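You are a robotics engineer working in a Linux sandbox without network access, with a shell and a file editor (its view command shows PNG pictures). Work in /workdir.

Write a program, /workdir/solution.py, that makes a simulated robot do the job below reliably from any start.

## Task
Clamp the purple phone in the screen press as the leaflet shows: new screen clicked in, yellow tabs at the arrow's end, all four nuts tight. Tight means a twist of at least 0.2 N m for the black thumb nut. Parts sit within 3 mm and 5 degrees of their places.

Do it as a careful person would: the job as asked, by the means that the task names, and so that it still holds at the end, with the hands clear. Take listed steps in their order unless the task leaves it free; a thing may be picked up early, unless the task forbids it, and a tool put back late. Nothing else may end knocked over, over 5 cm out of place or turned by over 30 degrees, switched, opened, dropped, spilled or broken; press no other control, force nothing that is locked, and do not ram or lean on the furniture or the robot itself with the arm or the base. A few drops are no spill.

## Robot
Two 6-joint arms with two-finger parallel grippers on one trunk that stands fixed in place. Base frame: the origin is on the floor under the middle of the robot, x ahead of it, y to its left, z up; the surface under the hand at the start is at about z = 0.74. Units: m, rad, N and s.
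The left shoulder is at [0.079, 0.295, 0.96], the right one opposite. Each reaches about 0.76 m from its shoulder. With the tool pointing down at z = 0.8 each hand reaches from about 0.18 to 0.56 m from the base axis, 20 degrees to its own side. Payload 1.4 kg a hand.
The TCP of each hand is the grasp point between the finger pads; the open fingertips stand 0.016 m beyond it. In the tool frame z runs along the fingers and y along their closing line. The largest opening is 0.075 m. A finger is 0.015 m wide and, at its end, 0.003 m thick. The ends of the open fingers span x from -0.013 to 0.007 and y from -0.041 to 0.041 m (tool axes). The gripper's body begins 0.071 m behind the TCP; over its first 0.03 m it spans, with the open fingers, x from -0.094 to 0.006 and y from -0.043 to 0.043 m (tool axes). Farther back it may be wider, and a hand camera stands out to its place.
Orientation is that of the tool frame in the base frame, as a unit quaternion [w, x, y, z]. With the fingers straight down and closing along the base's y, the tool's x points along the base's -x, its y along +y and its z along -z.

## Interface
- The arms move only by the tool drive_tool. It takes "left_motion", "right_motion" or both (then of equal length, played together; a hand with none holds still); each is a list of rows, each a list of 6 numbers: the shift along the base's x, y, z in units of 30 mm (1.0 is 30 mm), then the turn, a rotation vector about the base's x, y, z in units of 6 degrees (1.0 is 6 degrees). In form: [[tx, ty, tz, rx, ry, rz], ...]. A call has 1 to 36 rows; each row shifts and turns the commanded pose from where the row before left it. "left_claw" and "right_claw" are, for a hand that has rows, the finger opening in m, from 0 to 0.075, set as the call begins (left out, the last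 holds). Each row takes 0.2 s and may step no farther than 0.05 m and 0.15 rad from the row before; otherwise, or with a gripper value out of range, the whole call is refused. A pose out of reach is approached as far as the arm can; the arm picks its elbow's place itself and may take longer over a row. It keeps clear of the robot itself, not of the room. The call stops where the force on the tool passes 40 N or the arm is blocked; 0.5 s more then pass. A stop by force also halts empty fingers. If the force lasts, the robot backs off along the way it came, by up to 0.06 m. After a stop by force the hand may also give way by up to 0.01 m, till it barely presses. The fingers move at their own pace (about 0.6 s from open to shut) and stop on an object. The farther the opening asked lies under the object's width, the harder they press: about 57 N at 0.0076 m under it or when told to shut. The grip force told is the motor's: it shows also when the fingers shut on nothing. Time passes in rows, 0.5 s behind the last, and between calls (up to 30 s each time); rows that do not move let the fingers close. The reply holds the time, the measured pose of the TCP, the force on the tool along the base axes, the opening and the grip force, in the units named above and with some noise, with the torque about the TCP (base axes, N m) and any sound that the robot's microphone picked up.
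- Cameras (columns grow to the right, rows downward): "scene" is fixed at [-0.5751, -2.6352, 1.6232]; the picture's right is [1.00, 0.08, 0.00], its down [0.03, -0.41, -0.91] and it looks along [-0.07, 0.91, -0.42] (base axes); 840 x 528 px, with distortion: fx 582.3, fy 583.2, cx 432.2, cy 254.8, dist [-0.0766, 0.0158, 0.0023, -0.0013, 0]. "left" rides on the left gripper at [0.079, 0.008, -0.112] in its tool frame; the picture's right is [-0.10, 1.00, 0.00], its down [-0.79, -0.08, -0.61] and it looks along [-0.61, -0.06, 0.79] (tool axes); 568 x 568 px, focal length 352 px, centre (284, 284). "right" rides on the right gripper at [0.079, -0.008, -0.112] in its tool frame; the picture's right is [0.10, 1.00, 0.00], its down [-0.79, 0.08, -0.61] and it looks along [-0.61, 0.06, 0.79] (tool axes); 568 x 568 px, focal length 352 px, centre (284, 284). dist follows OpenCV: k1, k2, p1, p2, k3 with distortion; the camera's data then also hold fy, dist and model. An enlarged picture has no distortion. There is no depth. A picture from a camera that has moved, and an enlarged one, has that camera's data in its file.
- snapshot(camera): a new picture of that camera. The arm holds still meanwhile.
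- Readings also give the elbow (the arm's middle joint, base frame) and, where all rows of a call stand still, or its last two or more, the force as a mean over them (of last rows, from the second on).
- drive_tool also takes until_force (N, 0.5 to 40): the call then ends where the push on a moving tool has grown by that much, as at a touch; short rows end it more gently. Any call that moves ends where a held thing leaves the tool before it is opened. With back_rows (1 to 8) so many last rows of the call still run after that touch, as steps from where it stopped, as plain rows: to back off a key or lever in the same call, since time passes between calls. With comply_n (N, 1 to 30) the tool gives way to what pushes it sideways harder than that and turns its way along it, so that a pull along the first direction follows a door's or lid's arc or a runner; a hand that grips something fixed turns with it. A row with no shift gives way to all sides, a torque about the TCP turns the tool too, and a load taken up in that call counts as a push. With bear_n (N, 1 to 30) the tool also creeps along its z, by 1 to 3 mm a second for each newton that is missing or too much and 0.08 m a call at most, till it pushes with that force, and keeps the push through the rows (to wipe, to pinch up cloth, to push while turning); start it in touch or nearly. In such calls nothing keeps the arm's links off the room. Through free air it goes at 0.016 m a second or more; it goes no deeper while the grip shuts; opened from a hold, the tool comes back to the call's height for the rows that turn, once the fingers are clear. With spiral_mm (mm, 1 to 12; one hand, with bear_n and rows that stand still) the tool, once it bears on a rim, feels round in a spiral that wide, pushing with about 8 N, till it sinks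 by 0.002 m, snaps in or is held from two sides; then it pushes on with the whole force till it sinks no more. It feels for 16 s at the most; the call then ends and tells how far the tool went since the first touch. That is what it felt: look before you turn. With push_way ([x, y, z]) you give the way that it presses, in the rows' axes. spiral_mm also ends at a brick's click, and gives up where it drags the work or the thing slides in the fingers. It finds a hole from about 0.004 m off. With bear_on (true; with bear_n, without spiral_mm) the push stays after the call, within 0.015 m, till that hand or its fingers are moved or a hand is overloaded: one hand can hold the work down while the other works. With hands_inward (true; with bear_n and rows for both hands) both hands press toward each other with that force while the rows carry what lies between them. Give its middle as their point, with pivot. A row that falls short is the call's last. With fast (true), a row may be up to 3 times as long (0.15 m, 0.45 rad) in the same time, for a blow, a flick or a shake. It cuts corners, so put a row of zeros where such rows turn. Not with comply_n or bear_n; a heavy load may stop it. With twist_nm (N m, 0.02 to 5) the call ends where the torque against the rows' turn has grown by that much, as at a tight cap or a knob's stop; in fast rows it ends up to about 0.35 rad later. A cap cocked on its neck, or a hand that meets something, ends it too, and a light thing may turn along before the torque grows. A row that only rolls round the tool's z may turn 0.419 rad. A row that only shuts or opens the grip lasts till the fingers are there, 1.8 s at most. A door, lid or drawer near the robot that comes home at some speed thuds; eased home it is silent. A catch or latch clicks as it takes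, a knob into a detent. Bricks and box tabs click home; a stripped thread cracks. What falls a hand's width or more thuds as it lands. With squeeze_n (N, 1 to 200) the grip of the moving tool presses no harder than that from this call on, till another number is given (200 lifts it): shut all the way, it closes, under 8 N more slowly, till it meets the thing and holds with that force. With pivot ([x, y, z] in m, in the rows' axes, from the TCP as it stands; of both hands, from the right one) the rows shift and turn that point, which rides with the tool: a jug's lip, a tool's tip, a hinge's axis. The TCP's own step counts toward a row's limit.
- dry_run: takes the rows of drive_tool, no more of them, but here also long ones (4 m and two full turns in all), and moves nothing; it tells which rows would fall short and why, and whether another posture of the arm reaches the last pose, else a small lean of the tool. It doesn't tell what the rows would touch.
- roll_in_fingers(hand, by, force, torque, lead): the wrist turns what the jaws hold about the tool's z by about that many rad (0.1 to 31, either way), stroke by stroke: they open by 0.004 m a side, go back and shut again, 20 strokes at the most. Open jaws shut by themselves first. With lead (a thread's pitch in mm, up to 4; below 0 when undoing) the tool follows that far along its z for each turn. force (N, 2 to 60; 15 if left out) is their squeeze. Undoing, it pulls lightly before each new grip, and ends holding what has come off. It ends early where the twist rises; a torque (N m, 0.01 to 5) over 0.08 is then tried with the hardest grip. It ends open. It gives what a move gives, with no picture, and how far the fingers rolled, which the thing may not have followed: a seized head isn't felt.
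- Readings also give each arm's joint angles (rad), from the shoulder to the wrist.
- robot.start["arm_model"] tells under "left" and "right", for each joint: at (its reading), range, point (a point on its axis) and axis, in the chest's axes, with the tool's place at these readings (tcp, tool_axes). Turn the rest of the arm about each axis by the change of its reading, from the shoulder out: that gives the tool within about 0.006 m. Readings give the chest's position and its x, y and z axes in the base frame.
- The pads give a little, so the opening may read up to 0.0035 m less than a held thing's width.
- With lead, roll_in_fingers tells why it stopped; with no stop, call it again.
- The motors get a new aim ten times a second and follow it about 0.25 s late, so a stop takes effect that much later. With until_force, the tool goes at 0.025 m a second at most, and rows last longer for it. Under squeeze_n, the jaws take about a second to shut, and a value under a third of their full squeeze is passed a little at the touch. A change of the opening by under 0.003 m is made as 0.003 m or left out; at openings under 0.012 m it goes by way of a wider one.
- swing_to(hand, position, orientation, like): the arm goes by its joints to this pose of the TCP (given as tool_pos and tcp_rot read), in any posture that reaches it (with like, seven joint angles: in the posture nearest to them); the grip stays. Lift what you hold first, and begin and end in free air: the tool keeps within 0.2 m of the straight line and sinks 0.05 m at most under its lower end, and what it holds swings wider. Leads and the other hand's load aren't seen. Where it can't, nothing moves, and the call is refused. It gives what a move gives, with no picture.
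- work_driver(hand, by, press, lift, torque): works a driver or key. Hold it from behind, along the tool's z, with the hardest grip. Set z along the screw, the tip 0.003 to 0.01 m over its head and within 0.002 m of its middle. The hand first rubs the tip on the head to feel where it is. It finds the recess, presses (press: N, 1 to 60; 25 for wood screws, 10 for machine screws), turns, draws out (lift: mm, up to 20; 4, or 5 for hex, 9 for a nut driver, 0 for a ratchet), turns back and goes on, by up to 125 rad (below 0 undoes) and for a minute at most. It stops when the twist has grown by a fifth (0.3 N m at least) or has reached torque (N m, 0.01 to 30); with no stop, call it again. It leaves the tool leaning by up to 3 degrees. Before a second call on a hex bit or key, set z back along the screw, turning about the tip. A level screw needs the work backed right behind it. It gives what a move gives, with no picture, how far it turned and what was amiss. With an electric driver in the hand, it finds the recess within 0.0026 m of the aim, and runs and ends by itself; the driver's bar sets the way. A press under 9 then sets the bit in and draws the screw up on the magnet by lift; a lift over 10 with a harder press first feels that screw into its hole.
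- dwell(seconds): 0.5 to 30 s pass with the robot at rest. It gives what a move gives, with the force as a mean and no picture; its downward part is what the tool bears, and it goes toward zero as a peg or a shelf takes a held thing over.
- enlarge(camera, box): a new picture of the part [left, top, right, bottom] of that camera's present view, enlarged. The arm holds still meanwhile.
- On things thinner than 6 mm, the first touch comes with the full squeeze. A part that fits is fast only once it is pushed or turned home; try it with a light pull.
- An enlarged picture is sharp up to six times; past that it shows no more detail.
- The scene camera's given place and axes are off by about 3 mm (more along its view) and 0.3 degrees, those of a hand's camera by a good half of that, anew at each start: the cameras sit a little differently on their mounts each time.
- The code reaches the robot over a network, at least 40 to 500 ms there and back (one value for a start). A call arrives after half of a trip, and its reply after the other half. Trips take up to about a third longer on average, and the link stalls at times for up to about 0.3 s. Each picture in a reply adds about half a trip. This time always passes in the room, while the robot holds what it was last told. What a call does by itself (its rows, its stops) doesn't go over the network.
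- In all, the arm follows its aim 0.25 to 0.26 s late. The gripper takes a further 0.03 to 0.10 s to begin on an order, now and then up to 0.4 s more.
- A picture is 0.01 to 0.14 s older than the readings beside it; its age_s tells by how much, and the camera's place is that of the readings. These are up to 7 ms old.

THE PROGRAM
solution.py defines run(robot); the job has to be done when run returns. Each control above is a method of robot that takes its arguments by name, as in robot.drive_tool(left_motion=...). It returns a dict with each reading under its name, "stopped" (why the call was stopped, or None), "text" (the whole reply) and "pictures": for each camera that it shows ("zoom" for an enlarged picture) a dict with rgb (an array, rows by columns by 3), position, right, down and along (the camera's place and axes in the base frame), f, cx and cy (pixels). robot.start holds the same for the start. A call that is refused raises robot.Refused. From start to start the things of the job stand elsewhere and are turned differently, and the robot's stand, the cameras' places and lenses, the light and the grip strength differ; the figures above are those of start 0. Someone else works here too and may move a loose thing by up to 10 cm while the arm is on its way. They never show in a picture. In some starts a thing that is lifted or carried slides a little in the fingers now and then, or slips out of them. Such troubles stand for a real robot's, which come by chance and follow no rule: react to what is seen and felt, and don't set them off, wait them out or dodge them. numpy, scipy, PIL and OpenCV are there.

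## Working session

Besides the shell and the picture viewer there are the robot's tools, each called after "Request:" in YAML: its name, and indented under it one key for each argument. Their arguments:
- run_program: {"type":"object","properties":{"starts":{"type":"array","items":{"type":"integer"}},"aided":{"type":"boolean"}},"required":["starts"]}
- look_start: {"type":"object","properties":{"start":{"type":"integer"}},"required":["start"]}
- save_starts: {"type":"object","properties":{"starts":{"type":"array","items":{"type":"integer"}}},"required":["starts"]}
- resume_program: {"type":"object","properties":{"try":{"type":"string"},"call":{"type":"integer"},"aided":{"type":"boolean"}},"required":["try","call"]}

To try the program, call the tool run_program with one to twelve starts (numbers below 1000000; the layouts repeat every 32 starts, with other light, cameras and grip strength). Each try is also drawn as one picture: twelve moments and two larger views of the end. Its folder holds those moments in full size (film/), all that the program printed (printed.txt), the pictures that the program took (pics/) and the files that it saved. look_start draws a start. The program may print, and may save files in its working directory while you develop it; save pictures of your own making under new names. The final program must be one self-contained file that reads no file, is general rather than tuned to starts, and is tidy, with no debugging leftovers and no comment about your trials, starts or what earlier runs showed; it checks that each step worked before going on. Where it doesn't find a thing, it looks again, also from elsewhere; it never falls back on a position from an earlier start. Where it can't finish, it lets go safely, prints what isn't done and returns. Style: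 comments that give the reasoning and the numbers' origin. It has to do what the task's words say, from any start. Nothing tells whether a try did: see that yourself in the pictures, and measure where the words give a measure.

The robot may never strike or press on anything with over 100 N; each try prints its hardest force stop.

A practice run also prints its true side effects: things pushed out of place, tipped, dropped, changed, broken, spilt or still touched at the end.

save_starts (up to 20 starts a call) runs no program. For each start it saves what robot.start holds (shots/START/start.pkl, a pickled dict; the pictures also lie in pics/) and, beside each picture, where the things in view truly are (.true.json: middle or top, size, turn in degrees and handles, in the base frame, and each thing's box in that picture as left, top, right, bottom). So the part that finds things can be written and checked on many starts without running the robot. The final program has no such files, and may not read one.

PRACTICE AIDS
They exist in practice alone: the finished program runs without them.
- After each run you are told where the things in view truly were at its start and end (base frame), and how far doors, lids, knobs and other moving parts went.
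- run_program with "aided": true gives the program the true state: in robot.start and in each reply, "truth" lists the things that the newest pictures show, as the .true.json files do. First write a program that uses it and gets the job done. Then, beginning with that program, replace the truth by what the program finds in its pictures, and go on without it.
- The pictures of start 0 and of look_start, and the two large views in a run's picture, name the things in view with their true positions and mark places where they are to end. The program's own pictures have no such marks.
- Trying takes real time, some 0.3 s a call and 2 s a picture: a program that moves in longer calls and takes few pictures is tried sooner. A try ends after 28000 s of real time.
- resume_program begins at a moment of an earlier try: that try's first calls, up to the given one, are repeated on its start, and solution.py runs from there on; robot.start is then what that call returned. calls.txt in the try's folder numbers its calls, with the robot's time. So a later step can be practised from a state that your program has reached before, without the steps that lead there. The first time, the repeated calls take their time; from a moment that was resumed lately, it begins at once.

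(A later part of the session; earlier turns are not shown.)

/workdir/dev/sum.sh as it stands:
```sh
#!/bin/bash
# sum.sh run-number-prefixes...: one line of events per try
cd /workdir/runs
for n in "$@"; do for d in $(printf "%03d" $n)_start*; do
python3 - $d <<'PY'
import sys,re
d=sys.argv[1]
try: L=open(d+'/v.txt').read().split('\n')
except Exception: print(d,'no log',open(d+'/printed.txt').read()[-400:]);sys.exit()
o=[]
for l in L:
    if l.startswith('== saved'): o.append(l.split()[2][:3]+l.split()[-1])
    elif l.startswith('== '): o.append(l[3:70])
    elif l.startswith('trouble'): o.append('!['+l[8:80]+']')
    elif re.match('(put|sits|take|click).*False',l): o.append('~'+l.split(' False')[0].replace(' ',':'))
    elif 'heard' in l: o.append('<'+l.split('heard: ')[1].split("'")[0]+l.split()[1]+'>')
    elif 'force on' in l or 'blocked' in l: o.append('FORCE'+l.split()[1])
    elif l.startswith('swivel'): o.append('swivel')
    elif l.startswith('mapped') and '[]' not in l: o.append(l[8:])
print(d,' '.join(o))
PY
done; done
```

```bash
cd /workdir; dev/sum.sh 65 2>&1 | cut -c1-260 | head -120
```

```text
065_start14 sur40 bas40 sto100 pho122 scr148 <snap153> cli156 pad179 pla205 bar257 nut368 <pop525> <snap526> tig1117 DONE 1117 1680
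065_start31 sur39 bas39 sto104 pho123 scr155 <snap163> cli166 pad191 pla220 bar279 nut400 <pop558> <snap559> ![774 the base is not where it was] ![787 the base is not where it was] ![822 the base is not where it was] ![831 the nuts would not tighten with the s
065_start44 sur39 bas39 sto102 pho124 scr165 <snap173> cli176 pad199 pla262 bar328 nut474 tig1163 DONE 1163 1570
065_start48 sur39 bas39 sto117 pho142 scr186 <snap195> cli198 pad226 pla260 bar348 ![400 the base is not where it was] ~take:nut nut548 <pop765> <snap766> tig1463 DONE 1463 1851
065_start49 sur40 bas40 ![53 the stop is not where it was] sto113 pho139 scr180 <snap189> cli192 pad217 pla252 ![291 the bar is not where it was] bar329 ~take:nut nut509 tig1189 DONE 1189 1622
065_start50 missing ['plate'] ![137 cannot find: plate] FAILED in survey 137 Traceback (most recent call last):
065_start52 sur41 bas41 sto119 pho140 scr171 <snap176> cli179 pad203 pla250 bar300 nut416 tig1056 DONE 1056 1491
065_start54 sur40 bas40 sto103 pho130 scr160 <snap166> cli169 pad206 ![217 the plate is not where it was] pla293 bar357 ~take:nut nut475 tig1366 DONE 1366 1681
065_start55 sur40 bas80 sto139 pho164 scr196 <snap202> cli205 pad230 pla262 bar341 ~take:nut nut493 <snap1117> <pop1329> <snap1336> tig1376 DONE 1376 1892
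065_start59 sur38 bas38 sto84 pho108 scr134 <snap141> cli144 pad167 ![170 the plate is not where it was] pla233 bar285 nut413 tig1072 DONE 1072 1527
065_start60 sur39 bas39 sto85 pho110 ~put scr338 <snap347> cli350 pad380 pla446 bar507 nut623 <pop866> <snap867> tig1460 DONE 1460 2102
065_start61 sur39 bas74 sto130 pho177 scr224 <snap230> cli233 pad291 ![307 the plate is not where it was] pla351 ~sits:bar bar480 nut595 <pop817> <snap818> <pop1367> <snap1372> tig1423 DONE 1423 1902
```

```bash
cd /workdir; wc -l dev/src/*; cat dev/build.sh; cat dev/sum.sh; ls runs | tail -15
```

```text
   176 dev/src/10_geom.py
   139 dev/src/20_shapes.py
   258 dev/src/30_vision.py
   238 dev/src/40_arm.py
   105 dev/src/50_world.py
   185 dev/src/55_find.py
   130 dev/src/57_map.py
   247 dev/src/60_plan.py
   422 dev/src/70_hands.py
   462 dev/src/80_job.py
  2362 total
#!/bin/bash
# build.sh [extra files]: concatenate the sources (and test drivers) into solution.py
cd /workdir; cat dev/src/*.py "$@" > solution.py; python3 -m py_compile solution.py
#!/bin/bash
# sum.sh run-number-prefixes...: one line of events per try
cd /workdir/runs
for n in "$@"; do for d in $(printf "%03d" $n)_start*; do
python3 - $d <<'PY'
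import sys,re
d=sys.argv[1]
try: L=open(d+'/v.txt').read().split('\n')
except Exception: print(d,'no log',open(d+'/printed.txt').read()[-400:]);sys.exit()
o=[]
for l in L:
    if l.startswith('== saved'): o.append(l.split()[2][:3]+l.split()[-1])
    elif l.startswith('== '): o.append(l[3:70])
    elif l.startswith('trouble'): o.append('!['+l[8:80]+']')
    elif re.match('(put|sits|take|click).*False',l): o.append('~'+l.split(' False')[0].replace(' ',':'))
    elif 'heard' in l: o.append('<'+l.split('heard: ')[1].split("'")[0]+l.split()[1]+'>')
    elif 'force on' in l or 'blocked' in l: o.append('FORCE'+l.split()[1])
    elif l.startswith('swivel'): o.append('swivel')
    elif l.startswith('mapped') and '[]' not in l: o.append(l[8:])
print(d,' '.join(o))
PY
done; done
064_start28
064_start29
064_start31
065_start14
065_start31
065_start44
065_start48
065_start49
065_start50
065_start52
065_start54
065_start55
065_start59
065_start60
065_start61
```

```bash
cd /workdir; cat dev/src/80_job.py
```

```text
# ---------------------------------------------------------------- the job

SCREEN_SEAT = 5.5   # over the phone's underside once it has clicked in; it lies 1 mm higher before
PAD_SEAT = BED_TOP + SCREEN_SEAT + 3
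PLATE_SEAT, BAR_SEAT = PAD_SEAT + 8, PAD_SEAT + 18
THREAD_START = 64.0   # a nut slides down its stud this far, and then sinks by the M6 pitch with each turn
PITCH = 1 * MM


def both_ways(x, z, yaw=0.0):
    return [flat(x * MM, 0, z * MM, yaw + turn) for turn in (0, np.pi)]


# For each kind: its seats in the base's frame, each with the poses that fill it.
SEATS = {"stop": [[flat(-s * (PIN_X + STOP_HOLE_X) * MM, 0, PLATE_TOP * MM, (s < 0) * np.pi)] for s in (1, -1)],
         "phone": [[shift(z=BED_TOP * MM)]],
         "screen": [[shift(z=(BED_TOP + SCREEN_SEAT) * MM)]],
         "pad": [both_ways(0, PAD_SEAT)],
         "plate": [both_ways(0, PLATE_SEAT)],
         "bar": [both_ways(s * STUD_X, BAR_SEAT, np.pi / 2) for s in (1, -1)],
         "nut": [[flat(i * STUD_X * MM, j * STUD_Y * MM, THREAD_START * MM, turn * DEG) for turn in range(0, 360, 15)]
                 for i, j in QUADRANTS]}
# The stops' bevels take up about 3 mm. A bar can hang on a ledge of the studs, 6 mm over its seat. The screen
# has 1.2 mm of play and is let fall with the fingertips 1.8 mm over the phone's lips.
ENTRIES = {"stop": Entry([0.015], 0.9 * MM, 3 * MM, 0.004, 0.006, OVER_PINS),
           "phone": Entry([0.023], 1.2 * MM, 3 * MM, 0.007, 0.010, WIGGLES),
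           "screen": Entry([0.017, 0.0043], 0.7 * MM, 1.2 * MM, 0.0, 0.0, []),
           "pad": Entry([0.015], 1.2 * MM, 2.5 * MM, 0.005, 0.007, WIGGLES),
           "plate": Entry([0.008], 0.9 * MM, 2 * MM, 0.003, 0.0045, WIGGLES),
           "bar": Entry([0.024], 0.9 * MM, 3 * MM, 0.003, 0.012, OVER_PINS),
           "nut": Entry([0.009], 0.8 * MM, 2.5 * MM, 0.003, 0.0038, OVER_PINS)}
SEATED = np.r_[np.array([1.2, 1.2, 0.3]) * MM, np.array([0.2, 0.2, 1.0]) * DEG]
JAMMED = np.r_[np.array([1.2, 1.2, 2.0]) * MM, np.array([1.2, 1.2, 1.0]) * DEG]
ON_STUD = np.r_[np.array([0.25, 0.25, 1.0]) * MM, np.array([1.0, 1.0, 0.01]) * DEG]
RUN_DOWN = 2140 * DEG   # the nuts bear after 6.1 turns; this leaves them 0.15 mm over the bars
IN_STEP = 30 * DEG      # 0.08 mm at a time; 0.25 mm between two nuts tips the stack and levers the screen out
# The twist (N m) for each round over the nuts: twice that asked for, since each nut eases its neighbours.
# A weak grip slips before that, so the last rounds ask for less.
TWISTS = [0.4] * 12 + [0.3] * 6


def towed(pose, point, step):
    """Where the base ends if one point of it is drawn by step. Its friction acts 62 mm from its middle, on average."""
    for _ in range(10):
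        across = np.cross(UP, pose[:3, :3] @ point)
        spin = across @ step / 10 / (0.062 ** 2 + across @ across)
        pose = moved(pose, np.r_[(step / 10 - spin * across)[:2], 0, 0, 0, spin])
    return pose


class Job(Workshop):
    """The leaflet's steps."""

    def __init__(self, robot):
        super().__init__(robot)
        self.turns = {}   # how far each nut has been turned onto its stud

    @property
    def base(self):
        return self.world.of_kind("base")[0]

    def loose(self, kind):
        bodies = [body for body in self.world.of_kind(kind) if not body.on]
        return sorted(bodies, key=lambda body: norm((body.pose - self.base.pose)[:2, 3]))

    def planner(self, body):
        return Planner(self.arms.values(), body.kind, self.obstacles(body), self.failed)

    def spots(self, body, attitude=np.eye(4)):
        return self.free.spots(body.kind, [other for other in self.world.bodies if other is not body], attitude)

    def back_off(self):
        """Free the working hand, unless it carries something, and lift it."""
        for hand, arm in self.arms.items():
            if hand not in self.parked and not arm.held:
                self.let_go(arm, min(OPEN, max(arm.width, arm.hold_width) + 0.01))

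    def persist(self, step, tries, what):
        """Repeat a step till it reports success; what gets lost on the way is looked for."""
        cause = ""
        for _ in range(tries):
            try:
                if step():
                    return
            except Trouble as trouble:
                cause = f" ({trouble})"
                self.back_off()
                if isinstance(trouble, Lost):
                    self.find_again(trouble.body)
        raise Trouble(what + cause)

    # -- carrying parts

    def carry(self, way, body, target, entry, anchor=None):
        """Take a thing and leave it at target(). If it can't be brought there, it goes back where it was."""
        arm, arrived = self.use(way.arm.hand), False
        if not self.take(arm, body, way.grasp):
            return False
        try:
            arrived = self.put(arm, target, entry, anchor)
        except Lost as lost:
            # A thing that slips out right over its place may have fallen into it.
            arrived = lost.body is body and misfit(body, target())[0] < 0.004
            if not arrived:
                raise
        finally:
            if arm.held and not arrived:
                self.failed.append(target() @ way.grasp.pose)
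                self.put_back(arm)
        if arrived:
            self.let_go(arm, way.grasp.after, 0.04)
        return arrived

    def put_back(self, arm):
        arm.lift_off()
        self.put(arm, lambda: self.taken_at, ONTO_MAT)
        self.let_go(arm, min(OPEN, arm.width + PUT_SPARE))

    def set_down(self, way, body):
        """Carry a thing to a place on the mat."""
        if self.carry(way, body, lambda: way.target, ONTO_MAT):
            body.pose = levelled(body.pose, 0) if tilt_of(way.target) < 30 * DEG else way.target
            self.world.enter(body, SEATED * [3, 3, 1, 1, 1, 3])

    def sits(self, arm, body, seat):
        """Whether the thing just let go shows on its seat; if so, it rides on the base from now on.
        The screen's tab may be hidden; its proof is the click."""
        left, body.pose = body.pose, self.base.pose @ seat
        for other in self.world.riders(self.base):
            self.world.blur(other, CREEP * 2)
        self.world.enter(body, {"nut": ON_STUD, "screen": SEATED}.get(body.kind, JAMMED), self.base)
        found = body in self.glance(arm, self.base, body if body.kind == "plate" else None) or body.kind == "screen"
        if found and max(misfit(body, self.base.pose @ seat)) < (0.007 if body.kind == "screen" else 0.0035):
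            if body.kind != "nut":
                seen = inv(self.base.pose) @ body.pose
                body.pose = self.base.pose @ flat(*seen[:2, 3], seat[2, 3], yaw_of(seen))
                self.world.enter(body, SEATED, self.base)
            return True
        body.pose, body.pieces = left, SHAPES[body.kind]
        self.world.enter(body, LET_GO)
        return False

    def stand_up(self, body):
        """One carry that leaves a tipped thing upright on the mat. Failing that, a nut or stop is left on its
        side and facing so that the next carry can."""
        if body.kind == "nut":
            body.pose = body.pose @ rot_z(np.arctan2(-body.pose[2, 1], -body.pose[2, 0]))
        chunky = body.kind in ("nut", "stop")
        turn, side = (rot_y, -np.sign(body.pose[2, 0])) if chunky else (rot_x, np.sign(body.pose[2, 1]))
        upright = sorted(((cost + lean / (8 * DEG), pose) for lean in LEANS
                          for cost, pose in self.spots(body, turn(lean * side))[:400]), key=lambda spot: spot[0])
        planner = self.planner(body)
        way = planner.direct(body.pose, upright, 0.015)
        if not way.arm and chunky:
            way = planner.relayed(body.pose, self.spots(body, rot_y(90 * DEG * side)), upright[:300], 0.015)
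        if not way.arm:
            raise Lost(body, "cannot be stood up")
        self.set_down(way, body)

    def touch(self, arm, body, on_body, opening):
        """Bring the fingertips to 2 mm over a pose given in the body's frame."""
        self.travel(arm, arm.within_reach(raised(body.pose @ on_body, 0.04)), max(opening, 0.03))
        if not self.sight(arm, body.on or body, 0.001):
            raise Lost(body.on or body)
        arm.grip(opening, 10, rows=1)
        arm.settle(raised(body.pose @ on_body, 0.002))

    def swivel(self, body):
        """A far part that lies square to the arm can't be gripped, since the hand can't lean sideways over it.
        The shut fingers hook behind one end and draw it round by 22 degrees. It turns about the other of its
        rails (35 mm from its middle), which brings its corner to 4 mm from the next part."""
        planner, best = self.planner(body), Way()
        _, half, top = body.pieces[0].points.max(0)
        far = np.sign(body.pose[0, 1])
        for end in (1, -1):
            turn = shift(-end * 0.035) @ rot_z(-end * far * 22 * DEG) @ shift(end * 0.035)
            taking = min(planner.taking(arm, grasp, body.pose @ turn) for arm in self.arms.values()
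                         for grasp in side_grasps(body.kind) if grasp.cost < 9)
            edge = np.array([end * 0.05, far * half, 0.0])
            pull = shift(*(apply(turn, edge) - edge - [0, far * 0.006, 0]))
            for arm, yaw, pitch in product(self.arms.values(), range(-30, 31, 10), np.arange(0, 56, 5) * DEG):
                behind = 0.005 + top * np.tan(pitch + 4 * DEG) + TIP_HALF_WIDTH * MM / np.cos(pitch)
                tips = (shift(*(edge + [0, far * behind, TIP_HALF_WIDTH * MM * np.sin(pitch)]))
                        @ pointing((90 * far + yaw) * DEG, pitch) @ shift(z=-FINGERTIP * MM))
                cost = (taking + pitch + abs(yaw) / 60 + planner.strain(arm, body.pose @ tips, 0.0, 0.02)
                        + planner.strain(arm, body.pose @ pull @ tips, 0.0, 0.02))
                if cost < best.cost:
                    best = Way(cost, arm, Grasp(tips, 0.0, 0), target=(turn, pull))
        if not best.arm:
            raise Lost(body, "is out of reach")
        arm, (turn, pull) = self.use(best.arm.hand), best.target
        self.touch(arm, body, best.grasp.pose, 0.0)
        arm.drive(arm.shaken(arm.line(body.pose @ pull @ best.grasp.pose, 0.002), 0.5))
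        body.pose = body.pose @ turn
        self.world.blur(body, CREEP * 10)
        arm.glide(moved(arm.truly(arm.aim), np.r_[body.pose[:3, 1] * far * 0.008, 0, 0, 0]), 0.004)
        arm.lift_off()
        self.travel(arm, self.viewpoint(arm, body.pose[:3, 3], 0.2), OPEN)
        if not self.sight(arm, body, 0.004):
            raise Lost(body)

    def bring(self, body, poses):
        """One carry towards a seat: onto it (true if it then sits), or to the mat for another grip or arm."""
        if tipped(body.kind, body.pose):
            self.stand_up(body)
            return False
        for pose in poses:
            # It may have fallen into its place.
            if max(misfit(body, self.base.pose @ pose)) < 0.004:
                arm = self.nearer(body.pose[:3, 3])
                self.travel(arm, self.viewpoint(arm, body.pose[:3, 3], 0.2), OPEN)
                if self.sits(arm, body, pose):
                    return True
                break
        entry, under, offset, drop = ENTRIES[body.kind], self.base, np.eye(4), 0.0
        if body.kind == "screen":
            under, offset, drop = self.world.of_kind("phone")[0], shift(z=-BED_TOP * MM), entry.heights[-1] + 0.004
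        planner, targets = self.planner(body), [(0.0, raised(under.pose @ offset @ pose, drop)) for pose in poses]
        lift = entry.heights[0] - drop
        way = planner.direct(body.pose, targets, lift)
        relay = planner.relayed(body.pose, self.spots(body), targets, lift, way.cost - 2) if way.cost > 4 else Way()
        if relay.arm:
            self.set_down(relay, body)
        elif way.arm:
            return (self.carry(way, body, lambda: under.pose @ offset @ poses[way.index], entry, self.base)
                    and self.sits(way.arm, body, poses[way.index]))
        elif body.kind in ("phone", "screen", "pad", "plate") and planner.endings(body.pose, targets, lift):
            self.swivel(body)
        else:
            raise Lost(body, "or its place is out of reach")
        return False

    def seat_cost(self, pose):
        """What the farthest stop or bar would cost to put in, were the base at this pose."""
        obstacles, costs = self.obstacles(self.base) + solids(self.base.pieces, pose), []
        for kind in ("stop", "bar"):
            targets = max(([(0.0, pose @ seat) for seat in poses] for poses in SEATS[kind]), key=lambda t: t[0][1][0, 3])
            endings = Planner(self.arms.values(), kind, obstacles).endings(pose, targets, ENTRIES[kind].heights[0], 1)
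            costs.append(endings[0][0] if endings else 20)
        return max(costs)

    def tow_plan(self, home):
        """The stud, and the way to draw it, that best bring the far seats within reach and leave the base
        within 44 mm and 25 degrees of home. None where there is little to gain."""
        base, obstacles = self.base, self.obstacles(self.base)
        least, best = self.seat_cost(base.pose) - 1, None
        studs = sorted(([i * STUD_X * MM, j * STUD_Y * MM, (BED_TOP + 3) * MM] for i, j in QUADRANTS),
                       key=lambda stud: apply(base.pose, stud)[0])[:2]
        for length, stud, heading in product((20, 35, 50, 60) if least > 6 else (), studs, range(90, 271, 15)):
            step = apply(rot_z(heading * DEG), [length * MM, 0, 0])
            pose = towed(base.pose, stud, step)
            change = between(home, pose)
            if (norm(change[:2]) < 0.044 and abs(change[5]) < 25 * DEG
                    and gap(solids(base.pieces, pose), obstacles, 0.003) >= 0.003):
                cost = self.seat_cost(pose) + abs(change[5]) / (30 * DEG)
                if cost < least:
                    least, best = cost, (stud, step)
        return best

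    def draw_base(self, home):
        """Where the far seats are all but out of reach, take the base by a stud and draw it nearer.
        True if there is nothing (more) to gain."""
        plan = self.tow_plan(home)
        if not plan:
            return True
        (stud, step), base, planner, best = plan, self.base, self.planner(self.base), Way()
        for arm, yaw, pitch in product(self.arms.values(), range(0, 360, 15), np.arange(0, 31, 10) * DEG):
            tips = shift(*stud) @ pointing(yaw * DEG, pitch) @ shift(2 * MM, 0, -FINGERTIP * MM)
            cost = (pitch + abs(wrap(yaw * DEG + yaw_of(base.pose))) + planner.strain(arm, base.pose @ tips, 0.02, 0.04)
                    + planner.strain(arm, shift(*step) @ base.pose @ tips, 0.02, 0.04))
            if cost < best.cost:
                best = Way(cost, arm, Grasp(tips, 0.0056, 0))
        if not best.arm:
            return True
        arm = self.use(best.arm.hand)
        self.touch(arm, base, best.grasp.pose, best.grasp.before)
        arm.grip(0.0, 57, rows=1)
        if abs(arm.width - best.grasp.width) > 0.003:
            raise Trouble("the fingers missed the stud")
        # The arm's spring takes up about 28 mm before the base slides, at 17 N, so the readings lead the way.
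        start, aim = apply(base.pose, stud), arm.truly(arm.aim)
        in_hand = apply(inv(arm.tool), start)
        for _ in range(30):
            error = (start + step - apply(arm.tool, in_hand)) * [1, 1, 0]
            if norm(error) < 0.003:
                break
            aim = shift(*error * min(1, 0.004 / norm(error))) @ aim
            arm.require(arm.glide(aim, 0.002))
        arm.drive([arm.reading])
        base.pose = towed(base.pose, stud, apply(arm.tool, in_hand) - start)
        self.let_go(arm, best.grasp.before, 0.06)
        if not self.sight(arm, base, 0.005):
            raise Lost(base)
        return False

    def place_base(self):
        home = self.base.pose
        self.persist(lambda: self.draw_base(home), 4, "the base would not come within reach")

    def install(self, kind):
        """Fill the seats of a kind, the far ones first: later a part in front would be in the hand's way."""
        for poses in sorted(SEATS[kind], key=lambda poses: -(self.base.pose @ poses[0])[0, 3]):
            self.persist(lambda: self.bring(self.loose(kind)[0], poses), 14, f"the {kind} would not go onto its place")

    def press_on(self, body):
        """Press on the middle of a part in the press, harder each time, till the screen snaps in.
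        A screen that lies on one of the phone's lips is drawn to and fro, across and along, till it drops in."""
        planner, top = self.planner(body), body.pieces[0].points[:, 2].max()
        options = [(abs(pitch) / 15 + planner.strain(arm, body.pose @ tips, 0.0, 0.02), arm, tips)
                   for arm, yaw, pitch in product(self.arms.values(), range(0, 360, 15), range(-20, 51, 10))
                   for tips in [shift(z=top) @ pointing(yaw * DEG, pitch * DEG) @ shift(z=-FINGERTIP * MM)]]
        cost, arm, tips = min(options, key=lambda item: item[0] - 0.5 * min(item[1].room_at(body.pose @ item[2]), 0.6))
        if not np.isfinite(cost):
            raise Trouble(f"the {body.kind} is out of reach")
        self.touch(self.use(arm.hand), body, raised(tips, 0.003), 0.0)
        for rub, push in ((0, 20), (4, 25), (7, 30)):
            if rub and body.kind == "screen" and not self.robot.clicked:
                # The arm's spring takes up 10 mm of each stroke before the screen slides.
                for way in body.pose[:3, 1::-1].T:
                    arm.bear_down([shift(*way * 0.016 * np.sin(a)) @ arm.aim for a in np.arange(33) * np.pi / 16], rub)
            if not self.robot.clicked:
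                arm.bear_down([arm.aim] * 12, push)
        arm.lift_off()
        return self.robot.clicked

    def click_in(self):
        self.persist(lambda: self.press_on(self.world.of_kind("screen")[0]), 3, "the screen would not click in")

    # -- turning the nuts

    def upright(self, nut):
        """The nut's place, with the base's axes."""
        return shift(*(nut.pose - self.base.pose)[:3, 3]) @ self.base.pose

    def stroke_for(self, nut):
        stroke = best_stroke(self.arms.values(), self.upright(nut), self.obstacles(nut))
        if stroke is None:
            raise Trouble("a nut is out of reach for turning")
        return stroke

    def hand_at(self, stroke, nut, yaw):
        return self.upright(nut) @ rot_z(yaw) @ stroke.grasp.pose

    def reach_for(self, stroke, nut):
        """Bring the open jaws round a nut on its stud."""
        arm = self.use(stroke.arm.hand)
        self.travel(arm, arm.within_reach(raised(self.hand_at(stroke, nut, stroke.first), 0.035)), stroke.grasp.before)
        self.world.blur(self.base, CREEP * 5)
        if nut not in self.glance(arm, self.base):
            raise Lost(self.base)
        arm.settle(self.hand_at(stroke, nut, stroke.first))

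    def arc(self, stroke, nut, first, last, pace, push=0.0):
        yaws = np.linspace(first, last, int(abs(last - first) / pace) + 2)[1:]
        return [stroke.arm.aim_for(raised(self.hand_at(stroke, nut, yaw), -push)) for yaw in yaws]

    def turn_nut(self, stroke, nut, squeeze, twist, pace):
        """One stroke, leaving the jaws shut. Gives the angle turned clockwise and whether the twist ended it."""
        arm, _, first, last = stroke
        self.world.blur(nut, [0, 0, 0.2 * MM, 0, 0, 0])
        self.glance(arm)
        if norm(between(arm.tool, self.hand_at(stroke, nut, first))[:3]) > 1.5 * MM:
            arm.settle(self.hand_at(stroke, nut, first))
        arm.grip(0.0, squeeze, rows=1)
        if abs(arm.width - stroke.grasp.width) > 0.003:
            raise Trouble("the fingers missed a nut")
        if self.turns[nut] < 60 * DEG:
            # Till its thread has caught, a nut has to be kept down, or the hand's unsteadiness lifts it off.
            arm.bear_down([arm.aim] * 4, 3)
            start, sunk = arm.tool, (self.hand_at(stroke, nut, first) - arm.tool)[2, 3]
            arm.bear_down(self.arc(stroke, nut, first, last, pace, sunk), 3, twist_nm=twist)
        else:
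            start = arm.tool
            arm.drive(self.arc(stroke, nut, first, last, pace, 1.5 * MM), twist_nm=twist)
        turned = (first - last) / 2 - wrap(yaw_of(arm.tool @ inv(start)) + (first - last) / 2)
        self.turns[nut] += turned
        nut.pose = raised(nut.pose, -PITCH * turned / (2 * np.pi))
        return turned, "torque grew" in (arm.reply["stopped"] or "")

    def swing_back(self, stroke, nut, turned):
        arm = stroke.arm
        arm.grip(stroke.grasp.before, rows=1)
        arm.drive(self.arc(stroke, nut, stroke.first - turned, stroke.first, 0.135))
        arm.settle(self.hand_at(stroke, nut, stroke.first), 1.2 * MM)

    def run_down(self, stroke, nut):
        """Turn a nut down to just over the bar. The count of its turns tells its height to 0.03 mm, the
        camera only to 1 mm; that shows, though, whether the thread has caught."""
        self.reach_for(stroke, nut)
        for _ in range(60):
            last = max(stroke.first - RUN_DOWN + self.turns[nut], stroke.last)
            turned, _ = self.turn_nut(stroke._replace(last=last), nut, 20, 0.25, 0.135)
            sunk = THREAD_START * MM - (inv(self.base.pose) @ nut.pose)[2, 3]
            if sunk < PITCH * self.turns[nut] / (2 * np.pi) - 1.5 * MM:
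                self.turns[nut] = max(0.0, 2 * np.pi * sunk / PITCH)
            if self.turns[nut] > RUN_DOWN - 8 * DEG:
                break
            self.swing_back(stroke, nut, turned)
        self.let_go(stroke.arm, stroke.grasp.before)
        return self.turns[nut] > RUN_DOWN - 8 * DEG

    def go_round(self, strokes, angle, twist):
        """Turn each nut by up to this angle, the one with the fewest turns first.
        True if all met the twist and gave little more than the hand's own spring, some 15 degrees."""
        firm = []
        for nut in sorted(strokes, key=lambda nut: angle * self.turns[nut]):
            middle = (strokes[nut].first + strokes[nut].last) / 2
            stroke = strokes[nut]._replace(first=middle + angle / 2, last=middle - angle / 2)
            self.reach_for(stroke, nut)
            turned, stopped = self.turn_nut(stroke, nut, 57, twist, 0.06)
            self.let_go(stroke.arm, stroke.grasp.before)
            firm.append(stopped and turned < 20 * DEG)
        return all(firm)

    def draw_up(self, strokes):
        """Tighten all nuts in step. If the screen has popped out, slacken them and click it in again."""
        if not any(self.go_round(strokes, IN_STEP, twist) for twist in TWISTS):
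            raise Trouble("a nut keeps turning")
        self.robot.dwell(seconds=2)
        if self.robot.clicked or self.press_on(self.world.of_kind("plate")[0]):
            return True
        while max(self.turns.values()) > RUN_DOWN - IN_STEP:
            self.go_round(strokes, -2 * IN_STEP, 1.0)
        self.press_on(self.world.of_kind("plate")[0])
        return False

    def tighten(self):
        nuts = self.world.of_kind("nut")
        strokes = {nut: self.stroke_for(nut) for nut in nuts}
        self.turns = dict.fromkeys(nuts, 0.0)
        for nut in nuts:
            self.persist(lambda: self.run_down(strokes[nut], nut), 3, "a nut would not run down")
        self.persist(lambda: self.draw_up(strokes), 3, "the nuts would not tighten with the screen clicked in")

    def withdraw(self):
        """Leave both hands empty and clear of the table."""
        for arm in self.arms.values():
            if arm.held:
                self.put_back(arm)
        self.back_off()
        self.use(None)


def run(robot):
    job = Job(Ears(robot))
    steps = [("finding the parts", job.survey), ("bringing the base within reach", job.place_base)]
    steps += [(f"placing the {kind}", partial(job.install, kind)) for kind in ("stop", "phone", "screen")]
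    steps += [("clicking the screen in", job.click_in)]
    steps += [(f"placing the {kind}", partial(job.install, kind)) for kind in ("pad", "plate", "bar", "nut")]
    steps += [("tightening the nuts", job.tighten)]
    try:
        while steps:
            steps[0][1]()
            steps.pop(0)
    except Trouble as trouble:
        print(f"Gave up: {trouble}. Not done: {', '.join(name for name, _ in steps)}.")
    try:
        job.withdraw()
    except Trouble as trouble:
        print(f"The hands may not be clear: {trouble}.")
```

```bash
cd /workdir; cat dev/src/55_find.py dev/src/57_map.py
```

```text
# ---------------------------------------------------------------- finding things anywhere in a picture

MAT = np.array([112.0, 157.0, 140.0])   # the green mat's colour where the rests come out neutral
REST_TOP, RAIL_TOP = 5.0, 12.0
# For each kind: the colour of its patch, and the height (mm) at which it lies at first.
LOOKS = {"base": ("red", 0), "phone": ("purple", RAIL_TOP), "screen": ("dark", RAIL_TOP), "pad": ("yellow", RAIL_TOP),
         "bar": ("red", RAIL_TOP), "stop": ("blue", 0), "plate": ("silver", RAIL_TOP)}


def white_balance(rgb, last):
    """Gains that give the mat its known colour; past 1.8 it is only the mat in the hand's shadow."""
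    mat = membership(rgb.astype(np.float32), "green") > 0.7
    gain = MAT / np.median(rgb[mat], axis=0) if mat.sum() > 8000 else last
    return gain if gain.mean() < 1.8 else last


def work_area(view):
    """Pixels that show the table within the arms' reach and are clear of the hand."""
    grid = np.stack(np.meshgrid(*map(np.arange, view.size)), -1)
    ground = view.on_level(grid, TABLE)
    hand = cv2.dilate(view.silhouette(view.fingers, view.tool), np.ones((3, 3)), iterations=int(view.f / 90))
    return (ground[..., 0] > 0.13) & (ground[..., 0] < 0.76) & (np.abs(ground[..., 1]) < 0.72) & (hand == 0)


def patches(view, colour, area, thinnest=1):
    """The filled patches of a colour, as masks, without spurs thinner than so many pixels."""
    smooth = cv2.GaussianBlur(view.rgb, (0, 0), 1.2 if colour == "silver" else 0.7)
    top, tint = smooth.max(-1), (smooth[..., 2] - smooth[..., 1]) / (smooth.max(-1) + 12)
    if colour == "silver":
        masks = [(tint > least) & (tint < 0.15) & (top > 150) for least in (0.005, 0.02, 0.035)]
    elif colour == "dark":
        # Shadows are nearly as dark, so several limits are tried; those on the mat are a little green.
        masks = [(top < most) & (top - smooth.min(-1) < 30) for most in (32, 42, 56, 75, 105)]
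        masks.append(masks[-1] & (membership(smooth, "green") < 0.5))
    else:
        masks = [membership(smooth, colour) > 0.5]
    for mask in masks:
        mask = cv2.morphologyEx((mask & area).astype(np.uint8), cv2.MORPH_CLOSE, np.ones((3, 3)),
                                iterations=3 if colour in ("purple", "red") else 1)
        mask = cv2.morphologyEx(mask, cv2.MORPH_OPEN, np.ones((thinnest, thinnest)))
        for contour in cv2.findContours(mask, cv2.RETR_EXTERNAL, cv2.CHAIN_APPROX_SIMPLE)[0]:
            if colour != "blue":
                contour = cv2.convexHull(contour)
            if cv2.contourArea(contour) > 120:
                patch = cv2.drawContours(np.zeros_like(mask), [contour], -1, 1, -1)
                # Only the phone is a ring of its colour; inside it are a dark and a pale part.
                if colour == "purple" or mask[patch > 0].mean() > 0.75:
                    yield patch


def middle(mask):
    moments = cv2.moments(mask, True)
    return np.array([moments["m10"], moments["m01"]]) / max(moments["m00"], 1)


def contour_of(patch):
    return cv2.findContours(patch, cv2.RETR_EXTERNAL, cv2.CHAIN_APPROX_SIMPLE)[0][0][:, 0]


def extent(view, patch, z):
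    """Length (m) and direction of a patch that is taken to lie at this height."""
    _, sides, angle = cv2.minAreaRect((view.on_level(contour_of(patch), z)[:, :2] / MM).astype(np.float32))
    return max(sides) * MM, (angle + 90 * (sides[1] > sides[0])) * DEG


def patches_by_tab(view, area, z=TABLE + 0.03):
    """On the press the screen's black runs into shadows, but its tab (25 mm long) tells where it would lie."""
    tab = SHAPES["screen"][1].points.mean(0)
    for patch in patches(view, "yellow", area):
        length, along = extent(view, patch, z)
        for turn in (np.pi / 2, -np.pi / 2) if 0.019 < length < 0.032 else ():
            pose = flat(*view.on_level(middle(patch), z), along + turn) @ shift(*-tab)
            shape = view.silhouette(SHAPES["screen"], pose)
            if np.percentile(view.rgb[shape > 0].mean(-1), 70) < 90:
                yield shape


def lay_on(view, patch, pieces, pose):
    """Slide a pose along the table till its silhouette lies on the patch; gives their overlap too."""
    z = apply(pose, pieces[0].points)[:, 2].mean()
    aim = view.on_level(middle(patch), z)
    pose = shift(*(aim - apply(pose, pieces[0].points).mean(0))) @ pose
    mask = view.silhouette(pieces, pose)
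    if mask.any():
        pose = shift(*(aim - view.on_level(middle(mask), z))) @ pose
        mask = view.silhouette(pieces, pose)
    return cv2.countNonZero(mask & patch) / cv2.countNonZero(mask | patch), pose


def yellow_end(view, body):
    """How yellow the place of the body's tab or arrow is, less the place it would have if turned round."""
    mark = next(piece for piece in body.pieces if piece.mark and piece.colour in ("yellow", "tab"))
    inner = mark.points.mean(0) + 0.4 * (mark.points - mark.points.mean(0))
    shades = []
    for pose in (body.pose, body.pose @ rot_z(np.pi)):
        pixels = view.project(apply(pose, inner))
        u, v = np.rint(pixels[view.sees(pixels)]).astype(int).T
        shades.append(membership(view.rgb[v, u], "yellow").sum() / len(inner))
    return shades[0] - shades[1]


def detect(view, kind, tool_covariance, area, astray=False, attitude=np.eye(4)):
    """Bodies of a kind that the picture shows, placed as seen from the tool's believed pose.
    One that has gone astray may lean, and lie anywhere from the mat up to the top of the stack."""
    colour = LOOKS[kind][0]
    levels = TABLE + np.array([0, 12, 25, 40, 55] if astray else [LOOKS[kind][1]]) * MM
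    doubt = np.r_[0.02, 0.02, 0.008 if astray else 0.001, np.array([8, 8, 15] if astray else [0.3, 0.3, 15]) * DEG]
    pieces = SHAPES[kind][:3 if kind == "stop" else 1]
    length = np.ptp(pieces[0].points, axis=0).max()
    tool, found = view.tool, []
    if kind in ("screen", "plate") and not astray:
        # The open phone is dark inside and has a pale frame.
        for patch in patches(view, "purple", area):
            area = area & (patch == 0) if patch.sum() > 1500 else area
    for patch in chain(patches(view, colour, area), patches_by_tab(view, area) if kind == "screen" and astray else ()):
        size, along = extent(view, patch, levels[0] + 0.01)
        if not 0.75 < size / length < 1.6:
            continue
        turns = np.arange(0, 360, 10) if kind == "stop" else (-8, -4, 0, 4, 8)
        tried = sorted((lay_on(view, patch, pieces, flat(0, 0, z, along + turn * DEG) @ grounded(kind, attitude))
                        for turn, z in product(turns, levels)), key=lambda item: -item[0])
        # A stop seen from its back looks much like one turned round, so both ways are fitted.
        tried = tried[:1] + [item for item in tried if item[1][:3, 1] @ tried[0][1][:3, 1] < -0.8][:1]
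        fitted = []
        for overlap, pose in tried:
            if overlap > 0.62:
                body = Body(kind, pose)
                covariance = spread(doubt, np.zeros(6))
                covariance[6:, 6:] = tool_covariance + 1e-10 * np.eye(6)
                fit(view, [body], covariance, reaches=(12, 8, 5, 3, 2.5)[not astray:])
                body.pose, view.tool = tool @ inv(view.tool) @ body.pose, tool
                fitted.append(body)
        body = max(fitted, key=lambda body: body.merit, default=None)
        if body is None or body.merit < 0.1 or any(norm((body.pose - old.pose)[:2, 3]) < 0.015 for old in found):
            continue
        shape = view.silhouette(pieces, body.pose)
        if area[shape > 0].mean() < 0.85 or not view.sees(view.project(apply(body.pose, pieces[0].points)), -8).all():
            continue
        if kind in ("base", "phone", "screen"):
            vote = yellow_end(view, body)
            body.ends_known = abs(vote) > 0.4
            body.pose = body.pose @ rot_z(np.pi * (vote < 0))
        found.append(body)
    return found


def dark_spots(view, ground=TABLE):
    """Dark patches of a nut's size (17 by 26 to 29 by 31 mm across the line of sight), with their places."""
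    eye, found = view.camera[:3, 3], []
    thinnest = int(view.f * 0.002 / (eye[2] - TABLE)) * 2 + 1
    for patch in patches(view, "dark", work_area(view), thinnest):
        place = view.on_level(middle(patch), ground + 0.01)
        rays = view.rays(contour_of(patch))
        rim = rays / np.linalg.norm(rays, axis=1, keepdims=True) * norm(place - eye)
        across = np.linalg.svd([place - eye])[2][1:]
        sides = cv2.minAreaRect((rim @ across.T / MM).astype(np.float32))[1]
        fresh = all(cv2.countNonZero(patch ^ old) > 0.1 * cv2.countNonZero(old) for old in found)
        if min(sides) > 13 and 22 < max(sides) < 38 and fresh:
            found.append(patch)
            yield place, patch


def adjust_nut(view, pose, scene, leeway):
    """A nut fitted from this pose, from which it may lean by about leeway degrees."""
    nut, tool = Body("nut", pose), view.tool
    sigma = np.array([5, 5, 2.5]) * MM, np.array([1, 1, 0.1 if leeway < 2 else 1]) * leeway * DEG
    fit(view, [nut], spread(*sigma, FIXED), scene, np.array([5, 3, 2]) * view.f / 500)
    view.tool = tool
    return nut


def fit_nut(view, patch, scene, ground=TABLE + REST_TOP / 2 * MM):
    """The nut that explains a dark patch best; upright unless another way fits clearly better. It may lie
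    upright, upside down, on its rim, or leaning. Its apparent size tells the mat from a rest."""
    ways = [(0, 0), (180, 0)] + list(product((25, 45, 68, 90), range(0, 360, 20)))
    laid = [lay_on(view, patch, SHAPES["nut"][:2], grounded("nut", rot_z(heading * DEG) @ rot_y(tilt * DEG), ground))
            for tilt, heading in ways]
    fitted = []
    for index, (_, pose) in enumerate(laid[:2] + sorted(laid[2:], key=lambda item: -item[0])[:4]):
        nut = adjust_nut(view, pose, scene, 1 if index < 2 else 12)
        if index < 2 or tilt_of(nut.pose) > 12 * DEG:
            fitted.append((nut.merit + (0.08 if index == 0 else 0), nut))
    return max(fitted, key=lambda item: item[0])[1]


# A thing that lies level on a known surface: its place and turn are open, the rest is all but known.
LYING = np.r_[0.05, 0.05, 0.3 * MM, np.array([0.15, 0.15, 20]) * DEG]
# The same for a thing that has just been found again, lying squarely or leaning on something.
SQUARE = np.r_[np.array([3, 3, 0.5]) * MM, np.array([0.3, 0.3, 4]) * DEG]
LEANING = np.r_[np.array([4, 4, 4]) * MM, np.array([5, 5, 5]) * DEG]
# What a stray thing may lie on: mat, rest, rails, base, bed, stops, plate, bars.
SURFACES = TABLE + np.array([0, REST_TOP, RAIL_TOP, PLATE_TOP, BED_TOP, 30, 42, 49, 59]) * MM
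SINGLE = ("base", "phone", "screen", "pad")
# Sightings nearer than this (m) are of the same thing; the bars lie only 55 mm apart.
SAME = {"bar": 0.027, "stop": 0.04}
TRUE_NUT = 0.76   # a nut in clear view shows 0.9 of its outline; shadows and the leaflet's print match 0.7 at best


def levelled(pose, height):
    return flat(pose[0, 3], pose[1, 3], TABLE + height * MM, yaw_of(pose))


def turned_like(seen, pose):
    """Where a picture doesn't tell the two ends apart, they are taken to lie as in pose."""
    return seen.pose @ rot_z(np.pi * (not seen.ends_known and seen.pose[:3, 0] @ pose[:3, 0] < 0))


def register(world, arm, view, kinds):
    """Put what a survey picture shows of these kinds on the map, or improve what is on it."""
    view.tool = arm.tool
    area, guesses = work_area(view), {}
    for kind in kinds:
        for seen in detect(view, kind, world.tool_covariance(arm), area):
            known = [body for body in world.of_kind(kind) if norm((body.pose - seen.pose)[:2, 3]) < SAME.get(kind, 0.06)
                     and turned_like(seen, body.pose)[:3, 0] @ body.pose[:3, 0] > 0.9]
            if not known and (seen.ends_known or kind in TWO_WAY):
                known = [Body(kind, levelled(seen.pose, LOOKS[kind][1]))]
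                world.enter(known[0], LYING)
            if known and not known[0].on:
                guesses[known[0]] = turned_like(seen, known[0].pose)
    return world.observe(arm, view, list(guesses), (4, 3, 2.5), guesses)


def register_nuts(world, view):
    """Put the dark spots that could be nuts on the map; how each one lies is seen later, from close by."""
    seen = []
    for place, patch in dark_spots(view):
        known = [body for body in world.of_kind("nut") if norm(body.pose[:2, 3] - place[:2]) < 0.02]
        nut = known[0] if known else Body("nut", flat(*place[:2], TABLE, 0))
        others = [solid for body in world.bodies if body.kind != "nut" for solid in solids(body.pieces, body.pose)]
        if nut in seen or gap(solids(nut.pieces, raised(nut.pose, 0.005)), others, 0.001) < -0.006:
            continue
        nut.support = fit_nut(view, patch, world.bodies).support
        if nut.support > TRUE_NUT:
            seen.append(nut)
            if not known:
                world.enter(nut, LYING)
    return seen


def strays(world, view, kind, tool_covariance):
    """What a picture shows of a kind beyond the things on the map, each with the attitude it is nearest to."""
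    if kind == "nut":
        nuts = [fit_nut(view, patch, world.bodies) for _, patch in dark_spots(view)]
        found = [(nut, None) for nut in nuts if nut.support > TRUE_NUT]
    else:
        found = [(body, rot_y(tip * DEG)) for tip in ((0, 90, -90) if kind == "stop" else (0,))
                 for body in detect(view, kind, tool_covariance, work_area(view), kind != "base", rot_y(tip * DEG))]
    for body, attitude in found:
        shape = view.silhouette(body.pieces, body.pose) > 0
        if (body.ends_known or kind in TWO_WAY) and shape.any() and all(
                view.silhouette(other.pieces, other.pose)[shape].mean() < 0.6 for other in world.of_kind(kind)):
            yield body, attitude


def explanations(view, body, attitude):
    """One picture leaves open how far off a thing is. These are the poses along its line of sight at which
    it would lie squarely on some surface, and lastly the leaning one that was seen."""
    pose = body.pose
    if attitude is not None:
        pose = flat(*pose[:3, 3], np.arctan2(-pose[0, 1], pose[1, 1])) @ attitude
    centre, eye = apply(body.pose, body.pieces[0].points).mean(0), view.camera[:3, 3]
    for level in SURFACES[:1] if body.kind == "base" else SURFACES:
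        lying = grounded(body.kind, pose, level)
        now = apply(lying, body.pieces[0].points).mean(0)
        yield shift(*(eye + (centre - eye) * (now[2] - eye[2]) / (centre[2] - eye[2]) - now)) @ lying, SQUARE
    yield body.pose, LEANING


def agreement(views, body, sigma, scene):
    """Fit a body to several pictures in turn; gives the share of its outline that all of them then bear out."""
    covariance, found, sought = spread(sigma), 0.0, 20.0
    for last, (view, tool_covariance) in product((False, True), views):
        prior, tool = spread(FIXED, FIXED), view.tool
        prior[:6, :6] += 0.0 if last else covariance
        prior[6:, 6:] += tool_covariance
        posterior = fit(view, [body], prior, scene, (2.5,) if last else (6, 3, 2.5))
        view.tool = tool
        if last:
            found, sought = found + body.support * body.samples, sought + body.samples
        else:
            covariance = posterior[:6, :6] + spread(sigma / 4)
    return found / sought


def relocate(world, views, kind):
    """Enter the one stray thing of a kind that the pictures agree on best, if there is any."""
    tried = []
    for view, tool_covariance in views:
        for seen, attitude in strays(world, view, kind, tool_covariance):
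            for pose, sigma in explanations(view, seen, attitude):
                body = Body(kind, pose)
                near = [item for item in views if item[0].sees(item[0].project(pose[:3, 3]))]
                tried.append((agreement(near, body, sigma, world.bodies) - 0.04 * (sigma is LEANING), body, sigma))
    score, body, sigma = max(tried, key=lambda item: item[0], default=(0.0, None, None))
    if score > 0.55:
        world.enter(body, sigma)
    return score > 0.55


def light_behind_fingers(view):
    """Whether the black fingertips stand out all round."""
    tips = view.silhouette(view.fingers[::4], view.tool)
    hand = cv2.dilate(view.silhouette(view.fingers, view.tool), np.ones((3, 3)), iterations=6)
    behind = cv2.dilate(tips, np.ones((3, 3)), iterations=25) > hand
    return np.mean(view.rgb[behind].mean(-1) < 105) < 0.02


def near_edge(view):
    """x of the table's near edge; where the mat fills the picture to its top, it is a little nearer still."""
    rows, columns = np.nonzero((membership(view.rgb, "green") > 0.8) & (view.rgb[..., 1] > 110))
    x = np.percentile(view.on_level(np.c_[columns, rows], TABLE)[:, 0], 1)
    return x - (0.035 if np.mean(rows < 5) > 0.005 else 0.005)
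```

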